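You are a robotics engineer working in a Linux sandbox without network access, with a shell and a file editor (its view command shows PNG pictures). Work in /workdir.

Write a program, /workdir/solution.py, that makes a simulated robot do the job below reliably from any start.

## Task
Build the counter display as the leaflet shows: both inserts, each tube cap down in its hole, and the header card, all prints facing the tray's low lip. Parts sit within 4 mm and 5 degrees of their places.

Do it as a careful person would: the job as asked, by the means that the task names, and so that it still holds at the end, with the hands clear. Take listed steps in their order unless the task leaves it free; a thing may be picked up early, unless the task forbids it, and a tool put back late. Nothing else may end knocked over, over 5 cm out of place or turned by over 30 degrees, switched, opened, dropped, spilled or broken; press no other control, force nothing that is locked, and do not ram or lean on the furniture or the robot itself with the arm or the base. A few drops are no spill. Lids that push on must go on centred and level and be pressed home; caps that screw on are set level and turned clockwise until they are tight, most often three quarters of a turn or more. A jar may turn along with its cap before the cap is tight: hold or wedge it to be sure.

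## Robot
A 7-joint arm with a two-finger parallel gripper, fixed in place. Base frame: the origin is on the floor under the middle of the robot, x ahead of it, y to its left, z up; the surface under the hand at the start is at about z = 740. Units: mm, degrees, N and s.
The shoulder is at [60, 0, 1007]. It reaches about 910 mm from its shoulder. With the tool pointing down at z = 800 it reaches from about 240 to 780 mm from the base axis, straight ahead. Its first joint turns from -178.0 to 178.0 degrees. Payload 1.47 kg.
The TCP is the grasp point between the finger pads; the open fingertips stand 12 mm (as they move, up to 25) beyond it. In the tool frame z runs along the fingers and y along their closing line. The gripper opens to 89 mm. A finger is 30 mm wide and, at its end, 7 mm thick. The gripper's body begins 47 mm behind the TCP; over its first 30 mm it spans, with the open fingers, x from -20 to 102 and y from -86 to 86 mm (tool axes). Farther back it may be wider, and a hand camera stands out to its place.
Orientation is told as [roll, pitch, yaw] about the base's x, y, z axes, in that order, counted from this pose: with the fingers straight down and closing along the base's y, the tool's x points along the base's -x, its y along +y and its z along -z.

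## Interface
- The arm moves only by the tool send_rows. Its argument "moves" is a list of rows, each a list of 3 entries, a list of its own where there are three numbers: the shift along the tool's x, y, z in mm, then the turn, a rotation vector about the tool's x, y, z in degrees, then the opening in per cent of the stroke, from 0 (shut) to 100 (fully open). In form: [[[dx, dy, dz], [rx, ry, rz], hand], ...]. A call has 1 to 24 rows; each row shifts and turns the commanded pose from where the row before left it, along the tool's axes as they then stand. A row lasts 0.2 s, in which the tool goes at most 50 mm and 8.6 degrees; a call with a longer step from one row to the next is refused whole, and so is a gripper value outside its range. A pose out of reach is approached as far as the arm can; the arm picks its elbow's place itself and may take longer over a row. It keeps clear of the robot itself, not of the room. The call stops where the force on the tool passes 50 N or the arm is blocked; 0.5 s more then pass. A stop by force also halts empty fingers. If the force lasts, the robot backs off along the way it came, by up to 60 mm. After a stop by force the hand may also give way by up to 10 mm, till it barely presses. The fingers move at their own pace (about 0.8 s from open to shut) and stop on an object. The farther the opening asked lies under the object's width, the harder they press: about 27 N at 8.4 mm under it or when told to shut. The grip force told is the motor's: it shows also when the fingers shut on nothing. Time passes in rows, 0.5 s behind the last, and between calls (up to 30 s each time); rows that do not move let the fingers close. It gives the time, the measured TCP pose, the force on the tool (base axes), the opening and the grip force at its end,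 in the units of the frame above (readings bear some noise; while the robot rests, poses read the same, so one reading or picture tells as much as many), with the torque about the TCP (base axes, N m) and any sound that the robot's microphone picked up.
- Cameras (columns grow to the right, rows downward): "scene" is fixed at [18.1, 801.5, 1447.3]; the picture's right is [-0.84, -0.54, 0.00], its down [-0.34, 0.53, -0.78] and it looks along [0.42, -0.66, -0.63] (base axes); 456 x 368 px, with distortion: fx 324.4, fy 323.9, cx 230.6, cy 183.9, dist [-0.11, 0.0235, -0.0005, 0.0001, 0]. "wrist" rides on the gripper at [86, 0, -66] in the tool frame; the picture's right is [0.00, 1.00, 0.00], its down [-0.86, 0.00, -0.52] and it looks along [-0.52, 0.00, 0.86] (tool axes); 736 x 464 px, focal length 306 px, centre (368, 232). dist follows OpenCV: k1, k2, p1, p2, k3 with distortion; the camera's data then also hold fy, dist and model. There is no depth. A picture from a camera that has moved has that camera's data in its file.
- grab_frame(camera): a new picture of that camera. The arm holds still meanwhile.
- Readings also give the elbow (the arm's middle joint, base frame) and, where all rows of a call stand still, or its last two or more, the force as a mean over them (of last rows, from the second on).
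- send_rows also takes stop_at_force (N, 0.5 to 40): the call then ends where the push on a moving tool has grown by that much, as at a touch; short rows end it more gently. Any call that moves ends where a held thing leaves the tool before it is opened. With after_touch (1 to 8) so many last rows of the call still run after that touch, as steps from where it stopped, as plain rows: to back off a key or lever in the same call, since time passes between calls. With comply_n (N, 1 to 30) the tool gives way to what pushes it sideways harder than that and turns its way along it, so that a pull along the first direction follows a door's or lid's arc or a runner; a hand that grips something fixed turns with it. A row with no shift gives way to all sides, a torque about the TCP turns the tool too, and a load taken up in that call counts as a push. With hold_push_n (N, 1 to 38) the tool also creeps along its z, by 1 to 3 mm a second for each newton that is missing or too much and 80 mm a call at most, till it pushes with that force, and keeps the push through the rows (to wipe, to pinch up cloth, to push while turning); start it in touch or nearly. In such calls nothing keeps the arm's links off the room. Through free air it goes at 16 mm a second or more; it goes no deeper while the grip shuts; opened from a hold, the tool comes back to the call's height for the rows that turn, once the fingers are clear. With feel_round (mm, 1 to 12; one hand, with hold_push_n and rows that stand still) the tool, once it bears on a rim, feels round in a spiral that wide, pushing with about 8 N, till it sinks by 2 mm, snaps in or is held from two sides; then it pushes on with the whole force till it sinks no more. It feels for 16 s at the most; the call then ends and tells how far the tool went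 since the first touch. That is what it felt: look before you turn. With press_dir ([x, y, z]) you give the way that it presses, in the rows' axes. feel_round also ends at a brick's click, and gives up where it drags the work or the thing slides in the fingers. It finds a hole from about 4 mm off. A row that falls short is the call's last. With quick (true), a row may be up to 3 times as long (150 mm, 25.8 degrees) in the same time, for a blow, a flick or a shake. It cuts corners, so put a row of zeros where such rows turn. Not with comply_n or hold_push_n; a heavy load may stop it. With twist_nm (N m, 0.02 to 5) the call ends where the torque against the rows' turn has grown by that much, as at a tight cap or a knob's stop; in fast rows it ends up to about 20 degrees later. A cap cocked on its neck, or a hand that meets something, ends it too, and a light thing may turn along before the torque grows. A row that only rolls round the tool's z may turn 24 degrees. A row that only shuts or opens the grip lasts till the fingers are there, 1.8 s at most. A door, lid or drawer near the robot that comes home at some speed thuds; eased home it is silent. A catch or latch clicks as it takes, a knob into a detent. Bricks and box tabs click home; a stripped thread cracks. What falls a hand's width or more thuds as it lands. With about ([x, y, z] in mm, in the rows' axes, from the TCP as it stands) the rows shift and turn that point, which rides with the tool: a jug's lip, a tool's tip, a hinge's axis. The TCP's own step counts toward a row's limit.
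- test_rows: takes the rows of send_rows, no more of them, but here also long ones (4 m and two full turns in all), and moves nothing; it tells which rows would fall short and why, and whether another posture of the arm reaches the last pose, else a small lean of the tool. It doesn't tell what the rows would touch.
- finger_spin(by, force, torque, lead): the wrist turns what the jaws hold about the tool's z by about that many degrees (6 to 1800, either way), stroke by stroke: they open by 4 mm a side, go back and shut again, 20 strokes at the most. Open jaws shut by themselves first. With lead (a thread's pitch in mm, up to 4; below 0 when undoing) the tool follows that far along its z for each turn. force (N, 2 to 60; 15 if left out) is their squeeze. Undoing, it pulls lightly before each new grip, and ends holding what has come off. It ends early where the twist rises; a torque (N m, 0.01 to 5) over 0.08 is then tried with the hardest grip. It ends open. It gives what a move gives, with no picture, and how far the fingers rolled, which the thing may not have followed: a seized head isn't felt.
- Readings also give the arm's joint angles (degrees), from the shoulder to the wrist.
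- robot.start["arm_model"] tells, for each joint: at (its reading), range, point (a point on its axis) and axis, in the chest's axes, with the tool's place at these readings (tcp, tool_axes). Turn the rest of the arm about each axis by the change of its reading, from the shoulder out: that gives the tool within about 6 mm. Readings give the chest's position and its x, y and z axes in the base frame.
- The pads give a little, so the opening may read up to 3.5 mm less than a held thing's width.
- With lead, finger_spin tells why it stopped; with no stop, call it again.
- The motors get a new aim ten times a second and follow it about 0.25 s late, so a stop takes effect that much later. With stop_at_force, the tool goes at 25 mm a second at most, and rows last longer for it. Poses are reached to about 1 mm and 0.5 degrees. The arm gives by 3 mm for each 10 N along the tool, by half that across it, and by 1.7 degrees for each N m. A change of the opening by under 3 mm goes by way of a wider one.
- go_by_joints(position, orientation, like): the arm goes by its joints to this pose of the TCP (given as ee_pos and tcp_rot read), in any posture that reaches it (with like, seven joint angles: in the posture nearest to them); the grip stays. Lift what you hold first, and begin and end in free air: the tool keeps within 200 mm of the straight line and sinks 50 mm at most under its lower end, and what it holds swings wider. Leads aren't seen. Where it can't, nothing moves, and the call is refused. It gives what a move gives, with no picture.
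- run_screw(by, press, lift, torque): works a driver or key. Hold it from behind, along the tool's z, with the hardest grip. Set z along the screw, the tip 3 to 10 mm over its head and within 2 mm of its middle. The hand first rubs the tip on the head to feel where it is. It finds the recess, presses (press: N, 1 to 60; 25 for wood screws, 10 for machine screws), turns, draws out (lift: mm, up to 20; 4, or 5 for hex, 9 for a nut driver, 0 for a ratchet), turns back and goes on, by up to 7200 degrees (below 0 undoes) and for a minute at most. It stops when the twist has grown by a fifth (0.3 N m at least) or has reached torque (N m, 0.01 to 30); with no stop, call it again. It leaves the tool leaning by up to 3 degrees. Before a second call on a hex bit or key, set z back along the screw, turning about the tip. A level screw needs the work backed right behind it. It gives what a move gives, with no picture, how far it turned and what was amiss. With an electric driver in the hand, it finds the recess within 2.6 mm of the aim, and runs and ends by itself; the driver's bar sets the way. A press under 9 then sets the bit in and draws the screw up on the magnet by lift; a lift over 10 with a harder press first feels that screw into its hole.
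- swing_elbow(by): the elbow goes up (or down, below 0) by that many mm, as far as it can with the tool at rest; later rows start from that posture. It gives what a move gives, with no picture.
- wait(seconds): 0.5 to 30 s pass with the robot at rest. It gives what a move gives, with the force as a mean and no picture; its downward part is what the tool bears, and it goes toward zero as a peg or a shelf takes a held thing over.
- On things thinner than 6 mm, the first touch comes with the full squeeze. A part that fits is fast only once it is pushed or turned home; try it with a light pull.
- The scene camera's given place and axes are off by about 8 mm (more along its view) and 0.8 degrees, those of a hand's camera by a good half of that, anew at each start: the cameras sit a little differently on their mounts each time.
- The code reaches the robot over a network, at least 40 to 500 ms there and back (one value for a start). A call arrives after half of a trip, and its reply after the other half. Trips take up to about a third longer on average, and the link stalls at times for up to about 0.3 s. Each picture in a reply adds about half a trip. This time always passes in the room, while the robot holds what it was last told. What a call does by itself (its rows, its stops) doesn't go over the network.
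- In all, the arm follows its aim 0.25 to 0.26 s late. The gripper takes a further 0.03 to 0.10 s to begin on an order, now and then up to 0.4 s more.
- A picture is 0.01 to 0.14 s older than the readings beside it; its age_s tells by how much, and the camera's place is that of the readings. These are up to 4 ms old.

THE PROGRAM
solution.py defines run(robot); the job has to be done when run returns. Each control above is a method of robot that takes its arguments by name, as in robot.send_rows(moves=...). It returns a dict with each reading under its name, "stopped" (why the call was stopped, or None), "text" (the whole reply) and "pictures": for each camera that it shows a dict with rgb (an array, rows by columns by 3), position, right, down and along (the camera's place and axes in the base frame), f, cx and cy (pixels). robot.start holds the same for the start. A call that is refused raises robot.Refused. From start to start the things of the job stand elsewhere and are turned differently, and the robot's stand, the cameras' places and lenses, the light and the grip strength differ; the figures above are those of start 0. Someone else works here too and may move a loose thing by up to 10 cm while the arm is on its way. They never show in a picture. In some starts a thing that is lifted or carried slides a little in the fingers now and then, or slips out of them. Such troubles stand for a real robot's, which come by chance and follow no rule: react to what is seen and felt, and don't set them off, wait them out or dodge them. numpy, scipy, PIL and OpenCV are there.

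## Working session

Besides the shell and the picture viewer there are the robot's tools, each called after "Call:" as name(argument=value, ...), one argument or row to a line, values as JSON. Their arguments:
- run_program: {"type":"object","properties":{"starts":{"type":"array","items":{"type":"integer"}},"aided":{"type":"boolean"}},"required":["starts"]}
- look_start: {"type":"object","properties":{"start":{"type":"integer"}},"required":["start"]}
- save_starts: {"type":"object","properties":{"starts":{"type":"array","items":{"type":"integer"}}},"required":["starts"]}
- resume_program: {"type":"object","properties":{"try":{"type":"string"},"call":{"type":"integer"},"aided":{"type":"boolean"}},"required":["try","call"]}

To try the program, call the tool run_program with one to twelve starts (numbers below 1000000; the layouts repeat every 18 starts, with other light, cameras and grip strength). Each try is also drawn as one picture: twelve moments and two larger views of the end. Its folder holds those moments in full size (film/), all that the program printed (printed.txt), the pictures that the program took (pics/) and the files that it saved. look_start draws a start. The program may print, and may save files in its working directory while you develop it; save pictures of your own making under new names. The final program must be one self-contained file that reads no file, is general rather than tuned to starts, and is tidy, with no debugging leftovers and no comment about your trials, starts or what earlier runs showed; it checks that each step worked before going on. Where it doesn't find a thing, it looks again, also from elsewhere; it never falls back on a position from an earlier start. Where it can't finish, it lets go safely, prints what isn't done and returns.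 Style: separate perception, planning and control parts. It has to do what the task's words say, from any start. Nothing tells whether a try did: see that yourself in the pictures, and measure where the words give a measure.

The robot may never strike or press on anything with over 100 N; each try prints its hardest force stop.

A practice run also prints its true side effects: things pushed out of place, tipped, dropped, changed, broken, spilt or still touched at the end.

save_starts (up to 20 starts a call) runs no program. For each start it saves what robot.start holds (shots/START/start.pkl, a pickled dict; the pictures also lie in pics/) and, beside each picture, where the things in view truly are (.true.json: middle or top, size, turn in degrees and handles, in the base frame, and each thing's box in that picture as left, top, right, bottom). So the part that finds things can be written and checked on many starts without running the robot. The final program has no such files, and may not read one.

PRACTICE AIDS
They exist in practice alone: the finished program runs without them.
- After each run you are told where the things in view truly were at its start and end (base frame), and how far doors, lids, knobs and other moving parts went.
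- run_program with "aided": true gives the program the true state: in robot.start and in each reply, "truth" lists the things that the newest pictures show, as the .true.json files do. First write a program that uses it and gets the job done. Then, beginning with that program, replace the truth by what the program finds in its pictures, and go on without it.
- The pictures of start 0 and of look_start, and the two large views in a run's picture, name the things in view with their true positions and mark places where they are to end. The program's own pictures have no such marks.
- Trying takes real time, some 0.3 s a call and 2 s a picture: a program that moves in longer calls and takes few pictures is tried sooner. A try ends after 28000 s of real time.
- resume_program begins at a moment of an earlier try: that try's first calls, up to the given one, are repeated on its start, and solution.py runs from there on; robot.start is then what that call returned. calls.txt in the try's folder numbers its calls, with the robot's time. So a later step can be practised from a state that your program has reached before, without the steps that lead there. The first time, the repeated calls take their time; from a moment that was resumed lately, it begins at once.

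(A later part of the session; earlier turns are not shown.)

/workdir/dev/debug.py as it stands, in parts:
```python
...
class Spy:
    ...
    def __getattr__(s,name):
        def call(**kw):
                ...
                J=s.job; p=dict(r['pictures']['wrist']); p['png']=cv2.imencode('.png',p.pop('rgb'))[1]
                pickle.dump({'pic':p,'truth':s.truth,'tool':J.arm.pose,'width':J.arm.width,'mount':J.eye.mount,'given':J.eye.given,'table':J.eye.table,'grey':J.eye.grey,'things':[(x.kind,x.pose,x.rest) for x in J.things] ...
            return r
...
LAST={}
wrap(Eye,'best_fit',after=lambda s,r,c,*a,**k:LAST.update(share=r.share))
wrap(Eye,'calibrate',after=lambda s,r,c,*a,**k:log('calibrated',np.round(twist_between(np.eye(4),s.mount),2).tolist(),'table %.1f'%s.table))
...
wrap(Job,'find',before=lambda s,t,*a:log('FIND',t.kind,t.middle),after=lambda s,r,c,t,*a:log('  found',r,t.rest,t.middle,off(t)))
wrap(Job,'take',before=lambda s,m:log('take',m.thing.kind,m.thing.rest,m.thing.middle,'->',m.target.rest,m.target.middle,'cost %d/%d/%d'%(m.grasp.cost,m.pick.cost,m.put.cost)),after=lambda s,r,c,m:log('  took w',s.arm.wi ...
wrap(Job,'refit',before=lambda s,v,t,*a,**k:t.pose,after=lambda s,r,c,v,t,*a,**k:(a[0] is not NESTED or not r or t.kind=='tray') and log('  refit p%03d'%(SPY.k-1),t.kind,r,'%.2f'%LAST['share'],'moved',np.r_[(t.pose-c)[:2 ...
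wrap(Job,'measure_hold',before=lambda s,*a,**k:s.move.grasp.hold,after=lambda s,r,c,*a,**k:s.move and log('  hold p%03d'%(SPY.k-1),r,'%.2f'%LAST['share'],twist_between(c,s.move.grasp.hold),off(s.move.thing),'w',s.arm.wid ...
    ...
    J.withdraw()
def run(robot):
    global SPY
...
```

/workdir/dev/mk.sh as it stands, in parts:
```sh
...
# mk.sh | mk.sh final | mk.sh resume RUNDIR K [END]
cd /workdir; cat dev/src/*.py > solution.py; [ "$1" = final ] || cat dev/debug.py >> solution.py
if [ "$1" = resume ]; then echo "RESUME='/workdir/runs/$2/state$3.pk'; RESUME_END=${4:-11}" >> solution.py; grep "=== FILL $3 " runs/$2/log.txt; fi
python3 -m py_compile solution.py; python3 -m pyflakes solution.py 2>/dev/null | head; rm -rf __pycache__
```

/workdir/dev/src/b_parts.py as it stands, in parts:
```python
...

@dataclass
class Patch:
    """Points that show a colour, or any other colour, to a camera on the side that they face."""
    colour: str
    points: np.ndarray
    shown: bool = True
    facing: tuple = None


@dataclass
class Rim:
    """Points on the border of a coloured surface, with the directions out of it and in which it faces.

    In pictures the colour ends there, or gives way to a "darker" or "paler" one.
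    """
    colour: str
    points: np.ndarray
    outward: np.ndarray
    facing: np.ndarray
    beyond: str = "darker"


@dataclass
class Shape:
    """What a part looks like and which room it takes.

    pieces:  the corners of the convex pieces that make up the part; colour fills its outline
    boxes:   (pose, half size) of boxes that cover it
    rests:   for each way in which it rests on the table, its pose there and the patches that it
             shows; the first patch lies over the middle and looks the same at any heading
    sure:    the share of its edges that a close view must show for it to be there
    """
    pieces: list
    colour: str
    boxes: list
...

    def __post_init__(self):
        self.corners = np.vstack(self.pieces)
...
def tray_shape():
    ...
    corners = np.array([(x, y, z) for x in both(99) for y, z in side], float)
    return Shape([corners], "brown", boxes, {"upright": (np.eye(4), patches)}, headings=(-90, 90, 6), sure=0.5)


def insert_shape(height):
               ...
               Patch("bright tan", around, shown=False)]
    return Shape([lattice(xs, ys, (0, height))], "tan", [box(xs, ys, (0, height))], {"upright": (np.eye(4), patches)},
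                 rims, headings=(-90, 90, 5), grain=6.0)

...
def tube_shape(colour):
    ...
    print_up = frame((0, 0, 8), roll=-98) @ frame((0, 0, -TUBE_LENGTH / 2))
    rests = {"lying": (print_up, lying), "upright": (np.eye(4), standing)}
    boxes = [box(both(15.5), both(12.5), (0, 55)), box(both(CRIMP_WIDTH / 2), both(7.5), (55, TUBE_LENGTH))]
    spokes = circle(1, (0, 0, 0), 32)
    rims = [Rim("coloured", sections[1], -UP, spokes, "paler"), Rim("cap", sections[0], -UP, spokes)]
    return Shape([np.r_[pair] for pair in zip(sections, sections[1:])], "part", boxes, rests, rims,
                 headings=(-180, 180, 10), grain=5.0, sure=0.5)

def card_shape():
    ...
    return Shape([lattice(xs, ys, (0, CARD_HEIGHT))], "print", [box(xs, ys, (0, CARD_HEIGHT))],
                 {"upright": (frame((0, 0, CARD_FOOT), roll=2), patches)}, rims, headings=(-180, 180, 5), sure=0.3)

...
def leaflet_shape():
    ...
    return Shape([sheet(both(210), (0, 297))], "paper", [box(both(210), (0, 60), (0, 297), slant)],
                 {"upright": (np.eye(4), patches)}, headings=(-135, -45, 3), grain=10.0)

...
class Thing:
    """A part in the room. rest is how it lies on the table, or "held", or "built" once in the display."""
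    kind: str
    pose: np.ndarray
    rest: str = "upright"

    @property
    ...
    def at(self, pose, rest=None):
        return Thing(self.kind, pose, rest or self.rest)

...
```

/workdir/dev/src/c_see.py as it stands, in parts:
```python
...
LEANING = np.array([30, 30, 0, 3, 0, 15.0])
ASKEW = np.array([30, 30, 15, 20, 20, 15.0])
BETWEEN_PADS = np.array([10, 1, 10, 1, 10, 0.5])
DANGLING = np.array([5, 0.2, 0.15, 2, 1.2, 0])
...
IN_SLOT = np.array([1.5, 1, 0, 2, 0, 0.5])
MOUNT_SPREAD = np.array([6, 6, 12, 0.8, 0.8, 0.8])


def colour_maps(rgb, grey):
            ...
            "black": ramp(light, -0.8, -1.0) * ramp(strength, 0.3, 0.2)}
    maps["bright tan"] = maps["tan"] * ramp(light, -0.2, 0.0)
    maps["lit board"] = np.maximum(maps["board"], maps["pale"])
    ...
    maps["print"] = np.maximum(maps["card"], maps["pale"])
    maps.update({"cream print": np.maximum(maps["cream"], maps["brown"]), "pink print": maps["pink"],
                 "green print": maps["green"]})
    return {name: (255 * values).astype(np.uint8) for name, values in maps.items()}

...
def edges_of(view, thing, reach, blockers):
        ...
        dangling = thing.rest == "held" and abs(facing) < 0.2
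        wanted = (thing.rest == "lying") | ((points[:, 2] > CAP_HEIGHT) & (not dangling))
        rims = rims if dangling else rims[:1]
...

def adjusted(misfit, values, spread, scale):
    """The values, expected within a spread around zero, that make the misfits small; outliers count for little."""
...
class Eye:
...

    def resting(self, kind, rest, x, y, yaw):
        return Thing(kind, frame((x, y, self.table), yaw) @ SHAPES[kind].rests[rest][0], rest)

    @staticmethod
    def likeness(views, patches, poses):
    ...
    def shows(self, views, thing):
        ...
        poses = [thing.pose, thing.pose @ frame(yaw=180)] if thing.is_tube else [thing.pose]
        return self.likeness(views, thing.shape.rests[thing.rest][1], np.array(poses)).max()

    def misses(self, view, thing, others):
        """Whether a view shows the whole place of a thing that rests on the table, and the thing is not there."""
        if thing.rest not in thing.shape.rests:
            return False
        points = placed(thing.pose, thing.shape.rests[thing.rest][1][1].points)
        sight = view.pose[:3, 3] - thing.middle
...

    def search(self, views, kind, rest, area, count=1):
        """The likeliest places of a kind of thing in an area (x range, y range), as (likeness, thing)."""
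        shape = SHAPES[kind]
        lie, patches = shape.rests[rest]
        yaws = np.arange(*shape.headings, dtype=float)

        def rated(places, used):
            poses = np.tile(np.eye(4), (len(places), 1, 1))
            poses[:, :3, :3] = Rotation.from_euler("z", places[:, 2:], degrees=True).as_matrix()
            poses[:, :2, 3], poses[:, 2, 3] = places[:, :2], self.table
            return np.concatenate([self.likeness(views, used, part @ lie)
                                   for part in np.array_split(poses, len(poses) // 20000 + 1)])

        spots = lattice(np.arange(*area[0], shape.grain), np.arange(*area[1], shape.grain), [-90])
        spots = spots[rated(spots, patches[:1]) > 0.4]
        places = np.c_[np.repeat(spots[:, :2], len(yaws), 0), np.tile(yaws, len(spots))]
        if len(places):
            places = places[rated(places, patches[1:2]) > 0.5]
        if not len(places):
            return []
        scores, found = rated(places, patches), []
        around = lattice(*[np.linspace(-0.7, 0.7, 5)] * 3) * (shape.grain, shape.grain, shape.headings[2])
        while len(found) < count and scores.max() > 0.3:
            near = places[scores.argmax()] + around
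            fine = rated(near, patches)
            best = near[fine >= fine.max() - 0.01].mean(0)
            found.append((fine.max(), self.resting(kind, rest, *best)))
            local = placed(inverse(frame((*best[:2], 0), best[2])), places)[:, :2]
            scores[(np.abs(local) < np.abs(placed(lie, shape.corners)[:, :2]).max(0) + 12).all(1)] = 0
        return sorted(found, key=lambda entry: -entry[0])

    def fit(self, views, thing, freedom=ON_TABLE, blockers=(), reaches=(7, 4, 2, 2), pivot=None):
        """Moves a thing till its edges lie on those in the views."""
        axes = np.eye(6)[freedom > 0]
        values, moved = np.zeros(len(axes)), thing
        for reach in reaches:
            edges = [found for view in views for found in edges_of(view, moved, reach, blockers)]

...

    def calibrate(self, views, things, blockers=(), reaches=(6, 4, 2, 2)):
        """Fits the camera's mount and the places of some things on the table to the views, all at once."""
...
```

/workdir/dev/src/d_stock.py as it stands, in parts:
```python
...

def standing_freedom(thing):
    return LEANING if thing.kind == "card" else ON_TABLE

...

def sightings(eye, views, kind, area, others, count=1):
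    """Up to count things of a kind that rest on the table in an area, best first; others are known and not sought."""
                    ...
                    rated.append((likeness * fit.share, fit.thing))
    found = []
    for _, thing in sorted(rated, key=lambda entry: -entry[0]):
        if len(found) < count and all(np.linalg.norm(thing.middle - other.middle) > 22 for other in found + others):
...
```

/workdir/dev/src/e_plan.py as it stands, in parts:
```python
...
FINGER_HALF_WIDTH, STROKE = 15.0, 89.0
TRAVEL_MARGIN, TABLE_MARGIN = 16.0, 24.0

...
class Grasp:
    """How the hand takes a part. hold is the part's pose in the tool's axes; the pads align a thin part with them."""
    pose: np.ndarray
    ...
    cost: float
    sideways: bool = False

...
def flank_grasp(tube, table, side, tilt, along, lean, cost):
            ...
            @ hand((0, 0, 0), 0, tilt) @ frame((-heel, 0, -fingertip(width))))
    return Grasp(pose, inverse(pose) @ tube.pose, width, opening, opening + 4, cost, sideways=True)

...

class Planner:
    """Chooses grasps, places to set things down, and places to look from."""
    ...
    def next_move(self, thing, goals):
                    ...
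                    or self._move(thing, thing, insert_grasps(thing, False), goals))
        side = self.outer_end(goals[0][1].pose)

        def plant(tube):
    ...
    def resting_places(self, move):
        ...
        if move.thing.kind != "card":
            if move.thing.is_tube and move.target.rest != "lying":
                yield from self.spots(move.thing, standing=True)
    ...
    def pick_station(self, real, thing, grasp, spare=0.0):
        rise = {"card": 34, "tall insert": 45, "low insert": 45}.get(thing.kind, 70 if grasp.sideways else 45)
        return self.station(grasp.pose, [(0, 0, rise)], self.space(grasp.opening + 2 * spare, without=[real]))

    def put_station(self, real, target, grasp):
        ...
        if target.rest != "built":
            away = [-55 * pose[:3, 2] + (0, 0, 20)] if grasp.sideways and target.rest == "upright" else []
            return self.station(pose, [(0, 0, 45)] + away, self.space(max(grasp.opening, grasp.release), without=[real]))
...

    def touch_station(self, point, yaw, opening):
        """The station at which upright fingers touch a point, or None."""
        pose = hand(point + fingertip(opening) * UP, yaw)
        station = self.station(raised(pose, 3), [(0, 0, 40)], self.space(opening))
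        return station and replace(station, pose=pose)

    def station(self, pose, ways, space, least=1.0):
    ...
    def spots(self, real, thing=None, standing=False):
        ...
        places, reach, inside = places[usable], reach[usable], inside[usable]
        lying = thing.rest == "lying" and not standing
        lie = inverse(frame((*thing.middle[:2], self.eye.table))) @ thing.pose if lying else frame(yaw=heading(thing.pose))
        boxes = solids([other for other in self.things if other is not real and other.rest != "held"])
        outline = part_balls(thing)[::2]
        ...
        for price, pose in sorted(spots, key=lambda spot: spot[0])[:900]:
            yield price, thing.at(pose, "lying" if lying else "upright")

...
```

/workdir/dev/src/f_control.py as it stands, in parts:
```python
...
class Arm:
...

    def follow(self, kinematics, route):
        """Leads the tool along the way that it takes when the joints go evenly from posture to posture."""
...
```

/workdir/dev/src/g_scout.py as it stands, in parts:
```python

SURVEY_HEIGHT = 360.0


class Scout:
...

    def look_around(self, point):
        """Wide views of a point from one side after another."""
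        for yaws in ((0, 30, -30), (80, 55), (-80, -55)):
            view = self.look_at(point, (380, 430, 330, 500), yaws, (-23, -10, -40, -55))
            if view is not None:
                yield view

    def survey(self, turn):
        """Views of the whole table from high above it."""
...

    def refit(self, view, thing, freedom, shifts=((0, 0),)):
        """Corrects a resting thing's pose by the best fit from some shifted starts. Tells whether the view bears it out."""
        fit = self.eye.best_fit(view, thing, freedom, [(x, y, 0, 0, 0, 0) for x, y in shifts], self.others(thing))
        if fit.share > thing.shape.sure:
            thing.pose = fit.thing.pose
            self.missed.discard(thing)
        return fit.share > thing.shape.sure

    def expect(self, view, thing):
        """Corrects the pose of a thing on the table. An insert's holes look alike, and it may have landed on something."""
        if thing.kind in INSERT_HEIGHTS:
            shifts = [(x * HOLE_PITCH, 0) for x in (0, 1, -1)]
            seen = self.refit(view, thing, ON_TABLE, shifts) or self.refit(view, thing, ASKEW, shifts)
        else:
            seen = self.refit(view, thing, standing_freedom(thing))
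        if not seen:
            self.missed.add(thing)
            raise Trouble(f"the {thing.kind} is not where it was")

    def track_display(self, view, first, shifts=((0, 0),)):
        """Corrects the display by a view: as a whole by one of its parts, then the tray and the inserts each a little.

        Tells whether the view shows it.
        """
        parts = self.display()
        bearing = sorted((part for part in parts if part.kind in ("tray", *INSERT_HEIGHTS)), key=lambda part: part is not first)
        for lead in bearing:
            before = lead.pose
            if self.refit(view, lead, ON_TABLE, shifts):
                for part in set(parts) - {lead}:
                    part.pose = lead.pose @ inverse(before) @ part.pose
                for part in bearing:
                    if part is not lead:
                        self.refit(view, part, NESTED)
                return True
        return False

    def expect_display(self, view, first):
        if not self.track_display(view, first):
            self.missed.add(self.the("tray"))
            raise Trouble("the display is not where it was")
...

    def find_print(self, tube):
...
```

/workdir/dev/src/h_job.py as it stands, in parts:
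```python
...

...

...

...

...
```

```bash
cd /workdir && rm -rf dev/src_v2 && cp -r dev/src dev/src_v2 && python3 - <<'E'
def sub(s,a,b,n=1):
    assert s.count(a)>=1,a
    assert n==0 or s.count(a)==n,(a,s.count(a))
    return s.replace(a,b)
# ---------------- parts
p='dev/src/b_parts.py'; s=open(p).read()
i=s.index('@dataclass\nclass Shape'); j=s.index('    def __post_init__')
s=s[:i]+'''@dataclass
class Rest:
    """A way in which a part rests: its pose in the axes of a spot, and the patches that it shows.

    The spot may be at several heights over the table and be turned in several ways. The first patch lies
    at the spot and looks the same at any turn; the second is the one that tells most about the turn.
    """
    pose: np.ndarray
    patches: list
    yaws: range
    pitches: range = range(1)
    rolls: range = range(1)
    heights: range = range(1)


@dataclass
class Shape:
    """What a part looks like and which room it takes.

    pieces:  the corners of the convex pieces that make up the part; colour fills its outline
    boxes:   (pose, half size) of boxes that cover it
    rests:   the ways in which it rests, the usual one first
    grain:   the step in which it is sought
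    sure:    the share of its edges that a close view must show for it to be there
    """
    pieces: list
    colour: str
    boxes: list
    rests: dict
    rims: list = field(default_factory=list)
    grain: float = 8.0
    sure: float = 0.55

'''+s[j:]
s=sub(s,'''{"upright": (np.eye(4), patches)}, headings=(-90, 90, 6), sure=0.5)''','''{"upright": Rest(np.eye(4), patches, range(-90, 90, 6))}, sure=0.5)''')
s=sub(s,'''    return Shape([lattice(xs, ys, (0, height))], "tan", [box(xs, ys, (0, height))], {"upright": (np.eye(4), patches)},
                 rims, headings=(-90, 90, 5), grain=6.0)''','''    rests = {"upright": Rest(np.eye(4), patches, range(-90, 90, 5)),
             "askew": Rest(frame((0, 0, -height)), patches, range(-90, 90, 9), range(-12, 13, 12), range(-30, 31, 15),
                           range(int(height), int(height) + 50, 9))}
    return Shape([lattice(xs, ys, (0, height))], "tan", [box(xs, ys, (0, height))], rests, rims, grain=6.0)''')
s=sub(s,'''    rests = {"lying": (print_up, lying), "upright": (np.eye(4), standing)}
''','''    askew = [Patch(colour, lattice([0], [0], (88, 92))), Patch("white", lattice([0], [0], (4, 12))),
             Patch(colour + " print", lattice([0], [0], (45, 60, 75))), Patch(colour, lattice([0], [0], (22, 30))),
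             Patch(colour, lattice(both(14), [0], (88, 96))),
             Patch(colour, np.r_[lattice(both(26), [0], [92]), lattice(both(12), [0], [108])], shown=False)]
    in_holes = range(0, 45, 21)
    rests = {"lying": Rest(print_up, lying, range(-180, 180, 10)),
             "upright": Rest(np.eye(4), standing, range(-90, 90, 10)),
             "askew": Rest(frame(pitch=90) @ frame((0, 0, -90)), askew, range(-180, 180, 12), range(-84, 61, 12),
                           range(0, 180, 45), range(3, 140, 6))}
'''.replace('    in_holes = range(0, 45, 21)\n',''))
s=sub(s,'''boxes, rests, rims,
                 headings=(-180, 180, 10), grain=5.0, sure=0.5)''','''boxes, rests, rims, grain=5.0, sure=0.5)''')
s=sub(s,'''{"upright": (frame((0, 0, CARD_FOOT), roll=2), patches)}, rims, headings=(-180, 180, 5), sure=0.3)''','''{"upright": Rest(frame((0, 0, CARD_FOOT), roll=2), patches, range(-180, 180, 5))}, rims, sure=0.3)''')
s=sub(s,'''{"upright": (np.eye(4), patches)}, headings=(-135, -45, 3), grain=10.0)''','''{"upright": Rest(np.eye(4), patches, range(-135, -45, 3))}, grain=10.0)''')
s=sub(s,'''{"upright": (np.eye(4), patches)},
                 headings=(0, 1, 1))''','''{"upright": Rest(np.eye(4), patches, range(1))})''')
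s=sub(s,'''    """A part in the room. rest is how it lies on the table, or "held", or "built" once in the display."""
    kind: str
    pose: np.ndarray
    rest: str = "upright"
''','''    """A part in the room. rest is how it rests, or "held", or "built" once in the display.

    riders are things that move with it, with their poses in its axes.
    """
    kind: str
    pose: np.ndarray
    rest: str = "upright"
    riders: tuple = ()
''')
s=sub(s,'''        return Thing(self.kind, pose, rest or self.rest)''','''        return replace(self, pose=pose, rest=rest or self.rest)''')
open(p,'w').write(s)

# ---------------- seeing
p='dev/src/c_see.py'; s=open(p).read()
s=sub(s,'''ASKEW = np.array([30, 30, 15, 20, 20, 15.0])''','''ASKEW = np.array([30, 30, 15, 20, 20, 20.0])''')
s=sub(s,'''    maps["bright tan"] =''','''    maps.update({"cream print": np.maximum(maps["cream"], maps["brown"]), "pink print": maps["pink"],
                 "green print": maps["green"], "cream": maps["cream"] * ramp(strength, 0.44, 0.35)})
    maps["bright tan"] =''')
s=sub(s,'''    maps.update({"cream print": np.maximum(maps["cream"], maps["brown"]), "pink print": maps["pink"],
                 "green print": maps["green"]})
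''','')
s=sub(s,'''        wanted = (thing.rest == "lying") | (''','''        wanted = (thing.rest in ("lying", "askew")) | (''')
s=sub(s,'''def adjusted(misfit''','''def joint_edges(view, thing, reach, blockers):
    """The edges of a thing and of the inserts that ride in it, all as points of the thing."""
    group = [thing, *[rider.at(thing.pose @ rider.pose) for rider in thing.riders]]
    return [replace(found, points=placed(inverse(thing.pose) @ part.pose, found.points))
            for part in group if part is thing or part.kind in INSERT_HEIGHTS
            for found in edges_of(view, part, reach, [*blockers, *[other for other in group if other is not part]])]


def adjusted(misfit''')
s=sub(s,'''    def resting(self, kind, rest, x, y, yaw):
        return Thing(kind, frame((x, y, self.table), yaw) @ SHAPES[kind].rests[rest][0], rest)

''','')
s=sub(s,'thing.shape.rests[thing.rest][1], np.array(poses)','thing.shape.rests[thing.rest].patches, np.array(poses)')
s=sub(s,'''        if thing.rest not in thing.shape.rests:
            return False
        points = placed(thing.pose, thing.shape.rests[thing.rest][1][1].points)''','''        if thing.rest not in ("lying", "upright"):
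            return False
        points = placed(thing.pose, thing.shape.rests[thing.rest].patches[1].points)''')
i=s.index('    def search('); j=s.index('    def fit(')
s=s[:i]+'''    def search(self, views, kind, rest, area, count=1):
        """The likeliest poses of a kind of thing in an area (x range, y range), as (likeness, thing)."""
        shape = SHAPES[kind]
        way = shape.rests[rest]

        def posed(places):
            poses = np.tile(np.eye(4), (len(places), 1, 1))
            poses[:, :3, :3] = Rotation.from_euler("xyz", places[:, 3:], degrees=True).as_matrix()
            poses[:, :3, 3] = places[:, :3] + self.table * UP
            return poses @ way.pose

        def rated(places, patches):
            parts = np.array_split(places, len(places) // 20000 + 1) if len(places) else []
            return np.concatenate([[]] + [self.likeness(views, patches, posed(part)) for part in parts])

        spots = lattice(np.arange(*area[0], shape.grain), np.arange(*area[1], shape.grain), way.heights)
        scores = rated(np.c_[spots, 0 * spots], way.patches[:1])
        spots = spots[scores > max(0.4, np.sort(scores)[-min(len(scores), SPOTS_AT_MOST)])]
        turns = lattice(way.rolls, way.pitches, way.yaws)
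        places = np.c_[np.repeat(spots, len(turns), 0), np.tile(turns, (len(spots), 1))]
        places = places[rated(places, way.patches[1:2]) > 0.5]
        scores, found = rated(places, way.patches), []
        steps = [shape.grain] * 2 + [span.step * (len(span) > 1) for span in (way.heights, way.rolls, way.pitches, way.yaws)]
        around = np.random.default_rng(0).uniform(-0.7, 0.7, (400, 6)) * steps
        while len(found) < count and scores.max(initial=0) > 0.3:
            near = places[scores.argmax()] + around
            fine = rated(near, way.patches)
            thing = Thing(kind, posed(near[fine >= fine.max() - 0.01].mean(0, keepdims=True))[0], rest)
            found.append((fine.max(), thing))
            middles = placed(inverse(thing.pose) @ posed(places), shape.middle[None])[:, 0]
            scores[(np.abs(middles - shape.middle) < np.ptp(shape.corners, axis=0) / 2 + 12).all(1)] = 0
        return sorted(found, key=lambda entry: -entry[0])

'''+s[j:]
s=sub(s,'for found in edges_of(view, moved, reach, blockers)]','for found in joint_edges(view, moved, reach, blockers)]')
s=sub(s,'''    def calibrate(self''','''    def steady_fit(self, view, thing, freedom, starts, blockers):
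        """The fit of a thing that has most likely stayed where it was; a far one has to explain clearly more edges."""
        near = self.fit([view], thing, freedom, blockers, (4, 2, 2))
        far = self.best_fit(view, thing, freedom, starts, blockers)
        return far if far.count > 1.2 * near.count else near

    def calibrate(self''')
s=sub(s,'''MOUNT_SPREAD = np.array([6, 6, 12, 0.8, 0.8, 0.8])
''','''MOUNT_SPREAD = np.array([6, 6, 12, 0.8, 0.8, 0.8])
SPOTS_AT_MOST = 2500
''')
open(p,'w').write(s)

p='dev/src/d_stock.py'; s=open(p).read()
s=sub(s,'''def standing_freedom(thing):
    return LEANING if thing.kind == "card" else ON_TABLE''','''def resting_freedom(thing):
    return ASKEW if thing.rest == "askew" else LEANING if thing.kind == "card" else ON_TABLE''')
i=s.index('def sightings'); j=s.index('    found = []\n')
s=s[:i]+'''def sightings(eye, views, kind, area, others, count=1, rests=("lying", "upright")):
    """Up to count things of a kind that rest in an area, best first; others are known and not sought.

    It takes views from several sides to find a thing that rests askew.
    """
    others = [other for other in others if other.kind not in ("block", "obstacle")]
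    rated = []
    for rest in set(rests) & set(SHAPES[kind].rests):
        clear = masked(views, [other for other in others if rest != "askew" or other.kind in (kind, "leaflet", "card")])
        for likeness, rough in eye.search(clear, kind, rest, area, count + 3):
            for variant in variants(rough) if likeness > LIKELY else []:
                fit = eye.fit(clear, variant, resting_freedom(variant), others, (10, 7, 4, 2, 2) if rest == "askew" else (7, 4, 2, 2))
                likeness = eye.shows(clear, fit.thing)
                if likeness > LIKELY and fit.share > SUPPORTED:
                    rated.append((likeness * fit.share * (0.85 if rest == "askew" else 1), fit.thing))
'''+s[j:]
open(p,'w').write(s)
E
cat > dev/t10.py <<'E'
exec(open('/workdir/dev/pt.py').read())
R='/workdir/runs/023_start1/p%03d.pkl'
vs=[shot(R%k) for k in (36,37,38,39)]; v=vs[-1]
t=min([x for x in v.things if x.kind=='pink tube'],key=lambda t:np.linalg.norm(t.middle[:2]-(418,152))); oth=[o for o in v.things if o is not t]
ims=[]
for rests in (('lying','upright'),('askew',)):
    t0=time.time(); F=sightings(v.eye,vs,t.kind,area_around(t.middle,190),oth,1,rests)
    for f in F: print(f.rest,f.middle,f.pose[2,:3],err(f,v.truth),v.eye.fit(vs,f,resting_freedom(f),oth,(2,)).share,v.eye.shows(vs,f),time.time()-t0)
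cv2.imwrite('view/a.png',np.vstack([np.hstack([draw(x,F,1) for x in vs[i:i+2]]) for i in (0,2)]))
E
python3 dev/t10.py; sed -i 's/LEANING if t.kind==.card. else ON_TABLE/resting_freedom(t)/' dev/t1.py;  (python3 dev/t1.py 0 9 > /tmp/a.txt &  python3 dev/t1.py 9 18 > /tmp/b.txt; wait); cat /tmp/a.txt /tmp/b.txt | sed -E 's/ [0-9]+\/[0-9]+//g; s/(tra|tal|low|cre|pin|gre)\[-?[0-3],-?[0-3],-?[01]\]/./g'
```

```text
lying [418.87 151.63 748.28] [-0.    0.99 -0.14] [   2.87   -1.37 -177.2 ] 0.4900662251655629 0.8827229919018887 0.3005225658416748
askew [416.58 152.71 753.93] [-0.65 -0.76  0.01] [ 0.58 -0.29 -0.19] 0.8688845401174168 0.9306258115356575 8.44779109954834
start19 11 [5,-1,16] . . . . . . . . . . . t 16.8
start20 11 [-5,-4,-2] . . . . . . . . . . . t 15.0
start21 14 [4,-5,8] car[2,-2,0] . . . . . . . . . . . t 14.1
start22 14 [-4,-1,-2] car[0,1,0] . . . . . . . . . . . t 16.4
start24 12 [3,2,8] tra[-2,-4,0] tal[-1,-6,0] low[0,-7,0] . cre[-1,-7,0] pin[0,-4,-1] . pin[1,-5,0] . gre[1,-4,0] gre[1,-5,0] t 18.3
start25 12 [-2,4,6] . . . . . . . . . . . t 16.5
start26 12 [-3,0,0] . . . . . . . . . . . t 16.6
start27 14 [-1,1,-5] car[2,0,0] . . . . . . . . . . . t 14.8
start28 12 [-4,-2,-3] . . . . . . . . . . . t 18.8
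start18 12 [-3,-1,0] . . . . . . . . . . . t 17.0
start23 14 [-1,-2,0] car[0,2,1] . . . . . . . . . . . t 16.3
start29 11 [2,2,1] . . . . . . . . . . . t 16.4
start30 11 [-1,-3,4] . . . . . . . . . . . t 15.4
start31 12 [1,0,-1] . . . . . . . . . . . t 16.4
start32 14 [-2,3,8] car[1,0,0] . . . . . . . . . . . t 14.3
start33 11 [1,1,7] . . . . . . . . . . . t 16.6
start34 11 [-1,0,3] . . . . . . . . . . . t 14.7
start35 12 [4,-2,-4] . . . . . . . . . . . t 14.1
```

View /workdir/view/a.png

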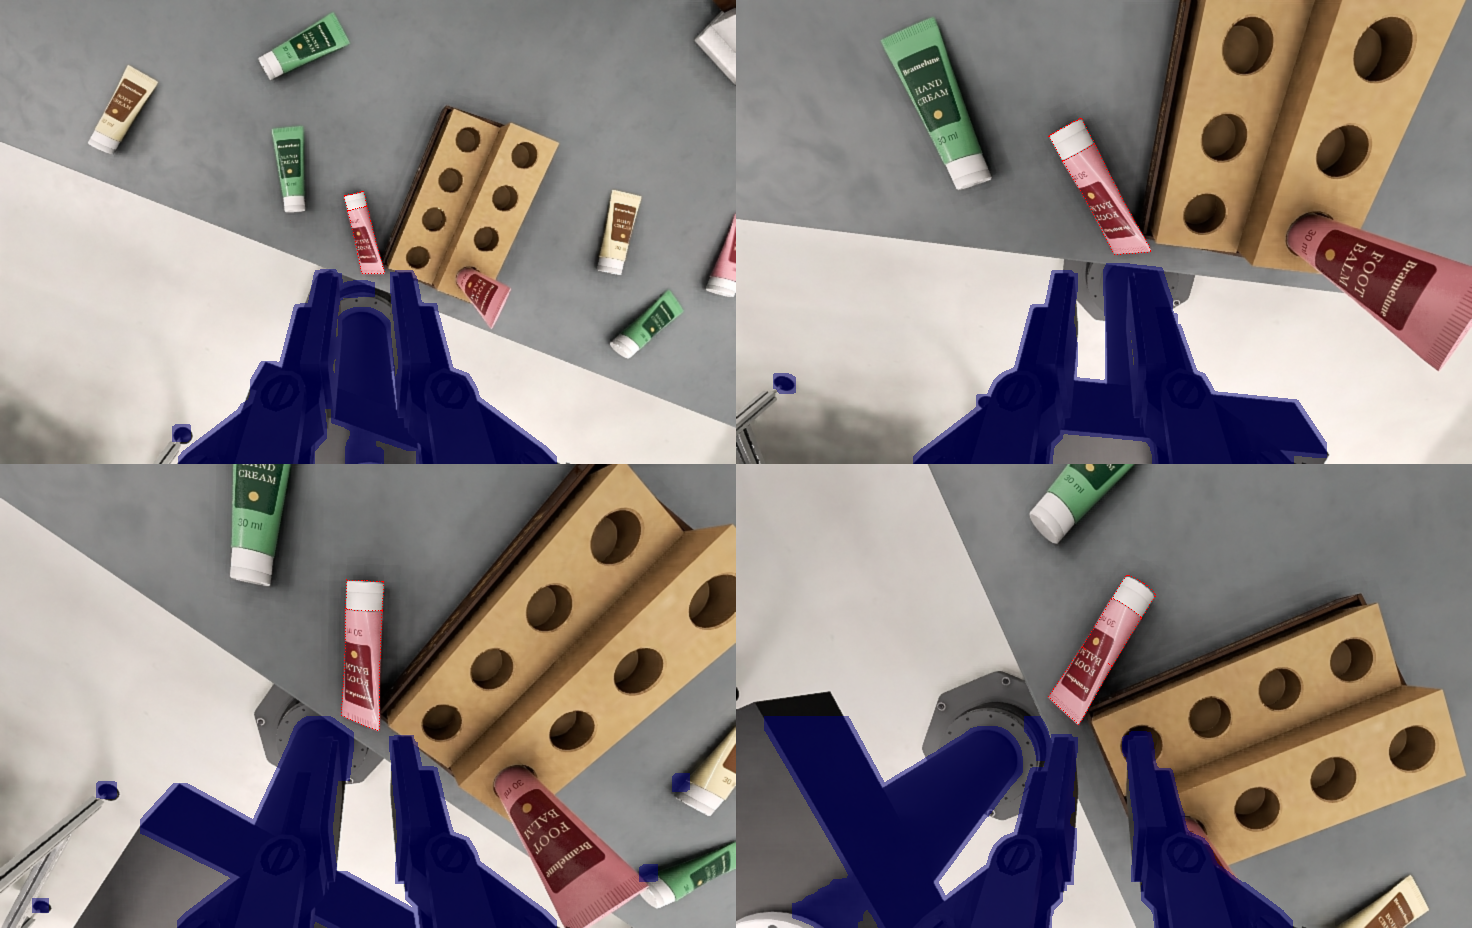

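```bash
cd /workdir && cat > dev/ed.py <<'E'
def sub(s,a,b,n=1):
    assert s.count(a)>=1,('missing',a)
    assert n==0 or s.count(a)==n,(a,s.count(a))
    return s.replace(a,b)
def between(s,a,b,new):
    i=s.index(a); j=s.index(b,i) if b else len(s)
    return s[:i]+new+s[j:]
class F:
    def __init__(s,name): s.p='/workdir/dev/'+(name if '.' in name else 'src/'+name+'.py')
    def __enter__(s): s.t=open(s.p).read(); return s
    def __exit__(s,e,*a):
        if e is None: open(s.p,'w').write(s.t)
    def sub(s,a,b,n=1): s.t=sub(s.t,a,b,n)
    def between(s,a,b,new): s.t=between(s.t,a,b,new)
E
python3 - <<'E'
exec(open('/workdir/dev/ed.py').read())
with F('c_see') as f:
    f.sub('''        spots = spots[scores > max(0.4, np.sort(scores)[-min(len(scores), SPOTS_AT_MOST)])]
''','''        best = np.argsort(-scores)[:SPOTS_ASKEW if rest == "askew" else None]
        spots = spots[best[scores[best] > 0.4]]
''')
    f.sub('SPOTS_AT_MOST = 2500','SPOTS_ASKEW = 1500')
with F('e_plan') as f:
    f.sub('''    """How the hand takes a part. hold is the part's pose in the tool's axes; the pads align a thin part with them."""''',
    '''    """How the hand takes a part: by its "top", by its "flanks", or "anyhow".

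    hold is the part's pose in the tool's axes; the pads align a thin part with them.
    """''')
    f.sub('    sideways: bool = False','    style: str = "top"')
    f.sub('cost, sideways=True)','cost, "flanks")')
    f.sub('''class Planner:''','''def loose_grasps(tube):
    """Grasps across the axis of a tube that rests askew; upright ones, where the tube is round, come first."""
    grasps = []
    for yaw, slant in [(0, 0), *itertools.product(range(0, 360, 30), (15, 30, 45))]:
        approach = -frame(yaw=yaw, pitch=slant)[:3, 2]
        for side, height, depth in itertools.product((1, -1), (12, 25, 45, 70, 88), (10, 6)):
            across = side * unit(np.cross(approach, tube.pose[:3, 2]))
            width, widest = (2 * np.linalg.norm(tube_section(height + np.array(both(span))).T * (across @ tube.pose[:3, :2]),
                                                axis=1).max() for span in (10, 25))
            pose = frame(placed(tube.pose, np.array([[0, 0, height]]))[0] + (depth - fingertip(width)) * approach)
            pose[:3, :3] = np.c_[np.cross(across, approach), across, approach]
            hold = inverse(pose) @ tube.pose
            if placed(hold, tube.shape.corners)[:, 2].min() > -40:
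                cost = slant + 0.6 * abs(height - 25) + 5 * (10 - depth)
                grasps.append(Grasp(pose, hold, width, widest + 12, widest + 20, cost, "anyhow"))
    return grasps


class Planner:''')
    f.sub('''        side = self.outer_end(goals[0][1].pose)
''','''        if thing.rest == "askew":
            return self._move(thing, thing, loose_grasps(thing), self.spots(thing))
        side = self.outer_end(goals[0][1].pose)
''')
    f.sub('''            if move.thing.is_tube and move.target.rest != "lying":''','''            if move.thing.is_tube and move.target.rest in ("upright", "built"):''')
    f.sub('''        rise = {"card": 34, "tall insert": 45, "low insert": 45}.get(thing.kind, 70 if grasp.sideways else 45)
        return self.station(grasp.pose, [(0, 0, rise)], self.space(grasp.opening + 2 * spare, without=[real]))''',
    '''        rise = 34 if thing.kind == "card" else 45 if grasp.style == "top" else 70
        way = -rise * grasp.pose[:3, 2] if grasp.style == "anyhow" else rise * UP
        return self.station(grasp.pose, [way], self.space(grasp.opening + 2 * spare, without=[real]))''')
    f.sub('if grasp.sideways and target.rest == "upright"','if grasp.style == "flanks" and target.rest == "upright"')
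    f.sub('''    def touch_station(self, point, yaw, opening):
        """The station at which upright fingers touch a point, or None."""
        pose = hand(point + fingertip(opening) * UP, yaw)
        station = self.station(raised(pose, 3), [(0, 0, 40)], self.space(opening))
        return station and replace(station, pose=pose)
''','''    def touch_station(self, point, yaw, opening, onward=(), without=()):
        """The station at which upright fingers touch a point, and can go on from there along some ways; or None."""
        pose = hand(point + fingertip(opening) * UP, yaw)
        station = self.station(raised(pose, 3), [40 * UP, *onward], self.space(opening, without=without))
        return station and replace(station, pose=pose)

    def dragging(self, tube):
        """The station from which shut fingers, pressed on a tube, drag it along its way into the open; or None."""
        balls = part_balls(tube)
        outline, boxes = placed(tube.pose, balls[:, :3]), solids([thing for thing in self.things if thing is not tube])
        drags = []
        for way in circle(DRAG, (0, 0, 0), 16):
            room = (gaps(outline + np.linspace(0, 1, 6)[:, None, None] * way, boxes) - balls[:, 3]).min(1)
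            inside = cv2.pointPolygonTest(self.ground, tuple((tube.middle + way)[:2]), True)
            if room.min() > min(room[0], 0) - 2 and inside > 0:
                drags.append((min(room[-1], 25) + 0.2 * min(inside, 60) + 0.1 * abs(way @ tube.pose[:3, 2]), way))
        along = np.degrees(np.arctan2(tube.pose[1, 2], tube.pose[0, 2]))
        stations = (self.touch_station(placed(tube.pose, np.array([[0, 0, height]]))[0] + tube_section(height)[1] * UP,
                                       along + turn, 0, [way], [tube])
                    for _, way in sorted(drags, key=lambda drag: -drag[0]) for height in (35, 12, 65) for turn in (0, 180, 90, -90))
        return next(filter(None, stations), None)
''')
    f.sub('TRAVEL_MARGIN, TABLE_MARGIN = 16.0, 24.0','TRAVEL_MARGIN, TABLE_MARGIN, DRAG = 16.0, 24.0, 50.0')
    f.sub('''        lying = thing.rest == "lying" and not standing
        lie = inverse(frame((*thing.middle[:2], self.eye.table))) @ thing.pose if lying else frame(yaw=heading(thing.pose))
''','''        rest = thing.rest if thing.is_tube and not standing else "upright"
        lowest = placed(thing.pose, thing.shape.corners)[:, 2].min() - 4 if rest == "askew" else self.eye.table
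        lie = frame(yaw=heading(thing.pose)) if rest == "upright" else shifted(thing.pose, -np.r_[thing.middle[:2], lowest])
''')
    f.sub('''thing.at(pose, "lying" if lying else "upright")''','''thing.at(pose, rest)''')
with F('f_control') as f:
    f.sub('''    def follow(self''','''    def drag(self, way):
        """Goes along a level way while the fingers press lightly on what is under them."""
        self._send(self._line(shifted(self.aim, way), 6), hold_push_n=TOUCH)
        self.aim = self.pose

    def follow(self''')
with F('g_scout') as f:
    f.between('    def look_around(','    def survey(','''    def look_around(self, point):
        """Wide views of a point: from above, from both sides and from the robot."""
        views = (self.look_at(point, (350, 400, 300, 460), yaws, tilts)
                 for yaws, tilts in (((0, 30, -30), (-23, -10, -35)), ((80, 55, 110), (5, -8, -55)),
                                     ((-80, -55, -110), (5, -8, -55)), ((0, 30, -30), (-55, -45))))
        return [view for view in views if view is not None]

''')
    f.between('    def refit(','    def find_print(','''    def refit(self, view, thing, freedom, shifts=((0, 0),)):
        """Corrects a resting thing's pose by the best fit from some shifted starts. Tells whether the view bears it out."""
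        starts = [(x, y, 0, 0, 0, 0) for x, y in shifts]
        fit = (self.eye.steady_fit if freedom is NESTED else self.eye.best_fit)(view, thing, freedom, starts, self.others(thing))
        if fit.share > thing.shape.sure:
            thing.pose = fit.thing.pose
            self.missed.discard(thing)
        return fit.share > thing.shape.sure

    def expect(self, view, thing):
        """Corrects the pose of a loose thing. An insert's holes look alike."""
        shifts = [(x * HOLE_PITCH, 0) for x in (0, 1, -1)] if thing.kind in INSERT_HEIGHTS else [(0, 0)]
        if not self.refit(view, thing, PROPPED if thing.rest == "askew" else resting_freedom(thing), shifts):
            self.missed.add(thing)
            raise Trouble(f"the {thing.kind} is not where it was")

    def track_display(self, view, shifts=((0, 0),)):
        """Corrects the display by a view: as a whole, then the tray and the inserts each a little.

        Tells whether the view shows it.
        """
        tray, *built = parts = self.display()
        whole = replace(tray, riders=tuple(part.at(inverse(tray.pose) @ part.pose) for part in built))
        fit = self.eye.steady_fit(view, whole, ON_TABLE, [(x, y, 0, 0, 0, 0) for x, y in shifts],
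                                  [thing for thing in self.things if thing not in parts])
        if fit.share < tray.shape.sure and (fit.share < SUPPORTED or fit.count < PLENTY):
            return False
        for part in parts:
            part.pose = fit.thing.pose @ inverse(whole.pose) @ part.pose
        for part in parts:
            if part is tray or part.kind in INSERT_HEIGHTS:
                self.refit(view, part, NESTED)
        self.missed.discard(tray)
        return True

    def expect_display(self, view):
        if not self.track_display(view):
            self.missed.add(self.the("tray"))
            raise Trouble("the display is not where it was")

    def find(self, thing):
        """Looks for a thing that is not where it was: around that place from several sides, then everywhere."""
        point = np.r_[thing.middle[:2], self.eye.table + 20]
        views = self.look_around(point)
        if thing.kind == "tray" and len(self.display()) > 1:
            around = list(itertools.product(range(-100, 101, 20), repeat=2))
            return any(self.track_display(view, around) for view in views)
        if np.linalg.norm(self.the("tray").middle - point) < 200 and thing.kind != "tray":
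            any(map(self.track_display, views))
        return (self.find_in(views, thing, area_around(point, 190))
                or self.find_in(self.survey(10 * (thing in self.lost)), thing, WORK_AREA))

    def find_in(self, views, thing, area):
        for found in sightings(self.eye, views, thing.kind, area, self.others(thing), rests=thing.shape.rests):
            thing.pose, thing.rest = found.pose, found.rest
            if thing.kind == "card":
                self.the("block").pose = block_of(thing).pose
            return (not thing.is_tube or thing.rest == "askew" or print_side(views, thing, self.others(thing)) > 0
                    or self.find_print(thing))
        return False

''')
    f.sub('SURVEY_HEIGHT = 360.0','SURVEY_HEIGHT = 360.0\nPLENTY = 70')
with F('c_see') as f:
    f.sub('BETWEEN_PADS =','PROPPED = np.array([3, 3, 0.5, 3, 3, 3.0])\nBETWEEN_PADS =')
with F('h_job') as f:
    f.sub('ATTEMPTS, SQUEEZE, SLIDE = 14,','ATTEMPTS, SQUEEZE, SLIDE = 24,')
    f.sub('''        thing.pose = self.eye.resting(thing.kind, thing.rest, *near[:2, 3], heading(thing.pose)).pose
''','''        thing.pose = frame((*near[:2, 3], self.eye.table), heading(thing.pose)) @ thing.shape.rests[thing.rest].pose
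''')
    f.sub('''        if place.part is not None:
            return self.confirm(place)
        if self.move is None:
            self.take(self.choose(place))
''','''        if self.move is None and self.adopt(place):
            return self.confirm(place)
        if self.move is None:
            self.take(self.choose(place))
''')
    f.sub('''    def choose(self, place):''','''    def adopt(self, place):
        """Tells whether a place has its part; an insert may have dropped into it."""
        for insert in (thing for thing in self.things if thing.kind == place.kind and thing.kind in INSERT_HEIGHTS):
            if any(np.less(apart(goal.pose, insert.pose), (5, 6)).all() for _, goal in place.goals()):
                place.part, insert.pose, insert.rest = insert, place.pose, "built"
        return place.part is not None

    def choose(self, place):''')
    f.between('''        if move is None:
            if not self.lost''','    def aim(','''        if move is not None:
            return move
        if self.lost & set(parts):
            self.missed |= self.lost & set(parts)
            raise Trouble("it is lost")
        for tube in filter(lambda part: part.is_tube, parts):
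            if (station := self.planner.dragging(tube)) is not None:
                self.drag(tube, station)
                raise Trouble("there is no room to take it")
        raise Unfinished(f"there is no way to take the {place.kind}")

    def drag(self, tube, station):
        arm = self.arm
        arm.grip(0)
        self.travel(station.before)
        self.miss(tube, shifted(station.pose, station.way))
        arm.probe(raised(station.pose, -8), force=3)
        arm.drag(station.way)

''')
    f.sub('''            arm.grip(grasp.width - SQUEEZE)
        if abs(arm.width - grasp.width) > 3.5 or arm.opening > grasp.width or not self.holds():''','''            arm.grip(0 if grasp.style == "anyhow" else grasp.width - SQUEEZE)
        as_planned = grasp.style == "anyhow" or abs(arm.width - grasp.width) < 3.5
        if not as_planned or arm.opening > grasp.width or not self.holds():''')
    f.sub('DANGLING if thing.is_tube and not grasp.sideways else','DANGLING if thing.is_tube and grasp.style == "top" else')
    f.sub('''        self.travel(move.put.before)
        self.measure_hold(self.look())
''','''        self.travel(move.put.before)
        if move.target.rest == "askew":
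            arm.probe(raised(move.put.pose, -12), force=3)
            self.let_go(move.target, move.put.way)
            self.miss(move.thing, move.put.pose)
            return
        self.measure_hold(self.look())
''')
    f.sub('''self.expect_display(view, self.the("tall insert") if place.kind == "low insert" else place.base)''','self.expect_display(view)')
    f.sub('return arm.rest() - free < 1.8','return arm.rest() - free < 2.4')
    f.between('    def confirm(','def run(','''    def confirm(self, place):
        """Tells whether a part that was let go sits in its place. One that does not has to be sought."""
        part = place.part
        seated = part.kind != "low insert" or self.press_home(part)
        view = self.look()
        self.expect_display(view)
        if part.kind == "card":
            seated = self.refit(view, part, IN_SLOT) or any(self.refit(other, part, IN_SLOT) for other in self.look_around(part.middle))
        else:
            seated &= fills_hole(view, part) if part.is_tube else self.refit(view, part, NESTED)
        if not seated:
            place.part = None
            self.miss(part, place.pose)
        return seated

    def press_home(self, insert):
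        """Presses on an insert's top with the fingertips. Tells whether it feels flat on the tray's floor."""
        self.arm.grip(20)
        top = insert.pose[:3, 3] + INSERT_HEIGHTS[insert.kind] * UP
        yaws = sorted(heading(insert.pose) + np.array([0, 180]), key=lambda yaw: abs(wrapped(yaw - heading(self.arm.pose))))
        station = next(filter(None, (self.planner.touch_station(top, yaw, self.arm.opening) for yaw in yaws)), None)
        if station is None:
            return True
        self.travel(station.before)
        flat = self.bottoms(station.pose)
        self.arm.glide(raised(station.pose, 60))
        return flat


''')
    f.sub('''            thing, self.move = self.move.thing, None
            self.miss(thing, arm.pose)
''','''            thing, self.move = self.move.thing, None
            self.miss(thing, arm.pose)
            if thing.kind == "card" and np.linalg.norm((thing.middle - self.places[-1].pose[:3, 3])[:2]) < CARD_WIDTH / 2:
                self.places[-1].part, thing.pose, thing.rest = thing, self.places[-1].pose, "built"
                self.missed.discard(thing)
''')
with F('debug.py') as f:
    f.sub("'sideways':bool(J.move and J.move.grasp.sideways)","'sideways':bool(J.move and J.move.grasp.style!='top')")
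    f.sub("wrap(Eye,'best_fit',after=lambda s,r,c,*a,**k:LAST.update(share=r.share))","for _n in('best_fit','steady_fit'): wrap(Eye,_n,after=lambda s,r,c,v,t,*a,**k:(LAST.update(share=r.share),t.riders and s.steady_fit.__name__ and LAST.update(whole=(r.count,round(r.share,2)))))\nwrap(Job,'track_display',before=lambda s,*a:s.the('tray').pose,after=lambda s,r,c,*a:log('  display p%03d'%(SPY.k-1),r,LAST.pop('whole',''),'moved',(s.the('tray').pose-c)[:2,3],*[off(t).split(' tilt')[0][4:] for t in s.display()[:3]]))\nwrap(Job,'drag',before=lambda s,t,st:log('DRAG',t.kind,t.middle,st.way))")
    f.sub("(a[0] is not NESTED or not r or t.kind=='tray')","(a[0] is not NESTED or (not r and t.kind!='tray'))")
    f.sub("'cost %d/%d/%d'%(","m.grasp.style,'cost %d/%d/%d'%(")
E
dev/mk.sh; cat > dev/t10.py <<'E'
exec(open('/workdir/dev/pt.py').read())
import re
for run in sorted(glob.glob('/workdir/runs/02[23]_*')):
  L=open(run+'/log.txt').read(); out=[]
  for k in sorted(set(re.findall(r'refit p(\d+) (?:tray|tall insert|low insert)',L))):
    v=shot(run+'/p%s.pkl'%k); tray=v.get('tray'); built=[t for t in v.things if t.rest=='built']; parts=[tray]+built
    if not re.search(r'refit p%s tray'%k,L) or (run.endswith('40') and int(k)>44): continue
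    whole=replace(tray,riders=tuple(p.at(inverse(tray.pose)@p.pose) for p in built))
    fit=v.eye.steady_fit(v,whole,ON_TABLE,[np.zeros(6)],[t for t in v.things if t not in parts])
    for p in parts: p.pose=fit.thing.pose@inverse(whole.pose)@p.pose
    e=[]
    for p in parts:
        if not p.is_tube and p.kind!='card':
            f=v.eye.steady_fit(v,p,NESTED,[np.zeros(6)],[o for o in v.things if o is not p])
            if f.share>p.shape.sure: p.pose=f.thing.pose
            e.append('%.1f'%np.abs(err(p,v.truth)[:2]).max()+('' if f.share>p.shape.sure else '!'))
    out.append('%d:%d/%d(%s)'%(int(k),fit.count,100*fit.share,' '.join(e)))
  print(run[-11:],*out)
E
python3 dev/t10.py;  (python3 dev/t1.py 0 9 > /tmp/a.txt &  python3 dev/t1.py 9 18 > /tmp/b.txt; wait); cat /tmp/a.txt /tmp/b.txt | sed -E 's/ [0-9]+\/[0-9]+//g; s/(car|tra|tal|low|cre|pin|gre)\[-?[0-3],-?[0-3],-?[01]\]/./g'
```

```text
022_start16 13:102/85(0.5) 14:399/72(0.6 0.0) 17:142/62(0.3 0.2) 18:381/63(0.6 0.3 0.4) 22:336/75(0.4 0.3 0.1) 23:340/76(0.6! 0.3 0.4) 27:423/79(0.6! 0.8 0.4) 28:416/79(0.5! 0.5 0.3) 34:399/72(0.7 0.3 0.3) 35:408/79(0.7 0.2 0.3) 39:322/74(0.6! 0.5 0.1) 40:262/68(0.8! 0.1 0.4) 48:175/63(0.3 0.3 0.7) 49:245/92(0.2 0.3 0.6) 50:259/94(0.3 0.4 0.5) 60:298/90(0.2 0.3 0.4) 61:279/89(0.5 0.2 0.8) 65:282/77(0.9 0.5 0.6) 66:269/87(0.6 0.2 0.5) 70:187/73(0.7! 0.3 0.6) 71:149/66(0.8! 0.5 0.5) 84:138/76(0.1 0.2 0.8) 85:196/84(0.2 0.6 0.8)
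/023_start1 15:103/96(0.5) 16:423/80(0.2 0.5) 22:133/75(0.1 0.4) 23:419/68(0.2 0.4 0.4) 29:304/84(0.3 0.1 0.3) 30:316/88(0.1 0.1 0.1)
023_start38 16:108/100(0.3) 17:320/74(0.8 0.5) 20:80/62(0.8! 0.5) 22:382/93(0.9 0.4) 25:72/61(1.3! 0.5) 26:465/75(0.6 0.1 0.7) 30:321/82(0.6 0.8 0.3) 31:353/92(0.4 0.8 0.3) 35:437/97(0.8 0.8 0.3) 36:404/91(0.3 0.6 0.2) 40:433/87(0.4 0.3 1.0) 41:421/96(0.5 0.3 0.9) 47:367/95(0.8 0.1 0.8) 48:359/93(0.8 0.1 0.8) 49:317/98(0.8 0.1 0.8) 53:208/76(0.2 0.5 0.4) 54:277/87(0.3 0.6 0.4) 58:320/94(0.3 0.4 0.5) 59:301/92(0.7 0.7 0.1) 65:325/85(0.5 0.4 0.6) 66:310/95(0.4 0.6 0.6) 70:266/94(0.7 0.5 0.9) 71:211/90(0.8 0.5 0.7) 73:156/92(0.3 0.3 1.2) 74:250/86(0.3 0.5 1.3)
023_start39 16:109/100(0.2) 17:421/75(0.2 0.3) 20:88/81(0.3! 0.6) 21:457/72(0.2 1.0 0.4) 25:331/83(0.7! 0.3 0.2) 26:318/83(0.7! 0.5 0.6) 30:376/80(0.7! 0.4 0.2) 31:380/81(0.7! 0.4 0.4) 35:423/83(0.6 0.4 0.7) 36:373/78(0.4 0.4 0.4) 42:328/82(0.4 0.3 0.5) 43:267/77(0.7 0.3 0.5) 47:255/93(0.6 0.6 0.5) 48:249/92(0.3 0.2 0.2) 52:311/93(0.3 0.5 0.2) 53:295/91(0.5 0.4 0.1) 57:355/93(0.4 0.7 0.2) 58:306/94(0.6 0.6 0.4) 62:251/91(0.3 0.5 0.2) 63:210/88(0.3 0.4 0.2) 65:160/73(0.2 0.5 0.1) 66:191/67(0.3! 0.3 0.2)
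023_start40 13:102/99(0.1) 14:415/75(0.3 0.4) 17:73/48(0.6! 0.6!) 19:393/96(0.8 0.4) 22:90/62(0.9! 0.4) 23:417/65(0.7 0.6 0.4) 29:402/81(0.6 0.5 0.4) 30:409/81(0.7 0.3 0.4) 34:420/80(0.7 0.7 0.2) 35:410/78(0.5! 0.4 0.4) 39:461/83(0.8 0.6 0.2) 40:419/79(0.5! 0.5 0.5) 44:365/82(0.5 0.9 0.5)
start19 12 [5,-1,16] lea[922,241,0] . . . . . . . . . . . t 23.7
start20 12 [-5,-4,-2] lea[917,179,0] . . . . . . . . . . . t 15.6
start21 15 [4,-5,8] lea[938,295,0] . . . . . . . . . . . . t 14.4
start22 15 [-4,-1,-2] lea[-2,0,1] . . . . . . . . . . . . t 15.1
start24 15 [3,2,8] lea[-2,-5,1] . tra[-2,-4,0] tal[-1,-6,0] low[0,-7,0] . cre[-1,-7,0] pin[0,-4,-1] . pin[1,-5,0] . gre[1,-4,0] gre[1,-5,0] t 17.3
start25 13 [-2,4,6] lea[0,1,1] . . . . . . . . . . . t 18.8
start26 13 [-3,0,0] lea[938,306,0] . . . . . . . . . . . t 16.9
start27 15 [-1,1,-5] lea[856,361,0] . . . . . . . . . . . . t 14.3
start28 13 [-4,-2,-3] lea[967,207,0] . . . . . . . . . . . t 16.2
start18 13 [-3,-1,0] lea[2,-4,1] . . . . . . . . . . . t 19.9
start23 15 [-1,-2,0] lea[0,3,1] . . . . . . . . . . . . t 14.6
start29 12 [2,2,1] lea[916,254,0] . . . . . . . . . . . t 15.2
start30 12 [-1,-3,4] lea[0,1,0] . . . . . . . . . . . t 15.3
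start31 13 [1,0,-1] lea[918,316,0] . . . . . . . . . . . t 19.2
start32 15 [-2,3,8] lea[868,328,0] . . . . . . . . . . . . t 14.5
start33 12 [1,1,7] lea[929,193,0] . . . . . . . . . . . t 18.0
start34 12 [-1,0,3] lea[903,227,0] . . . . . . . . . . . t 14.3
start35 13 [4,-2,-4] lea[929,187,0] . . . . . . . . . . . t 12.6
```

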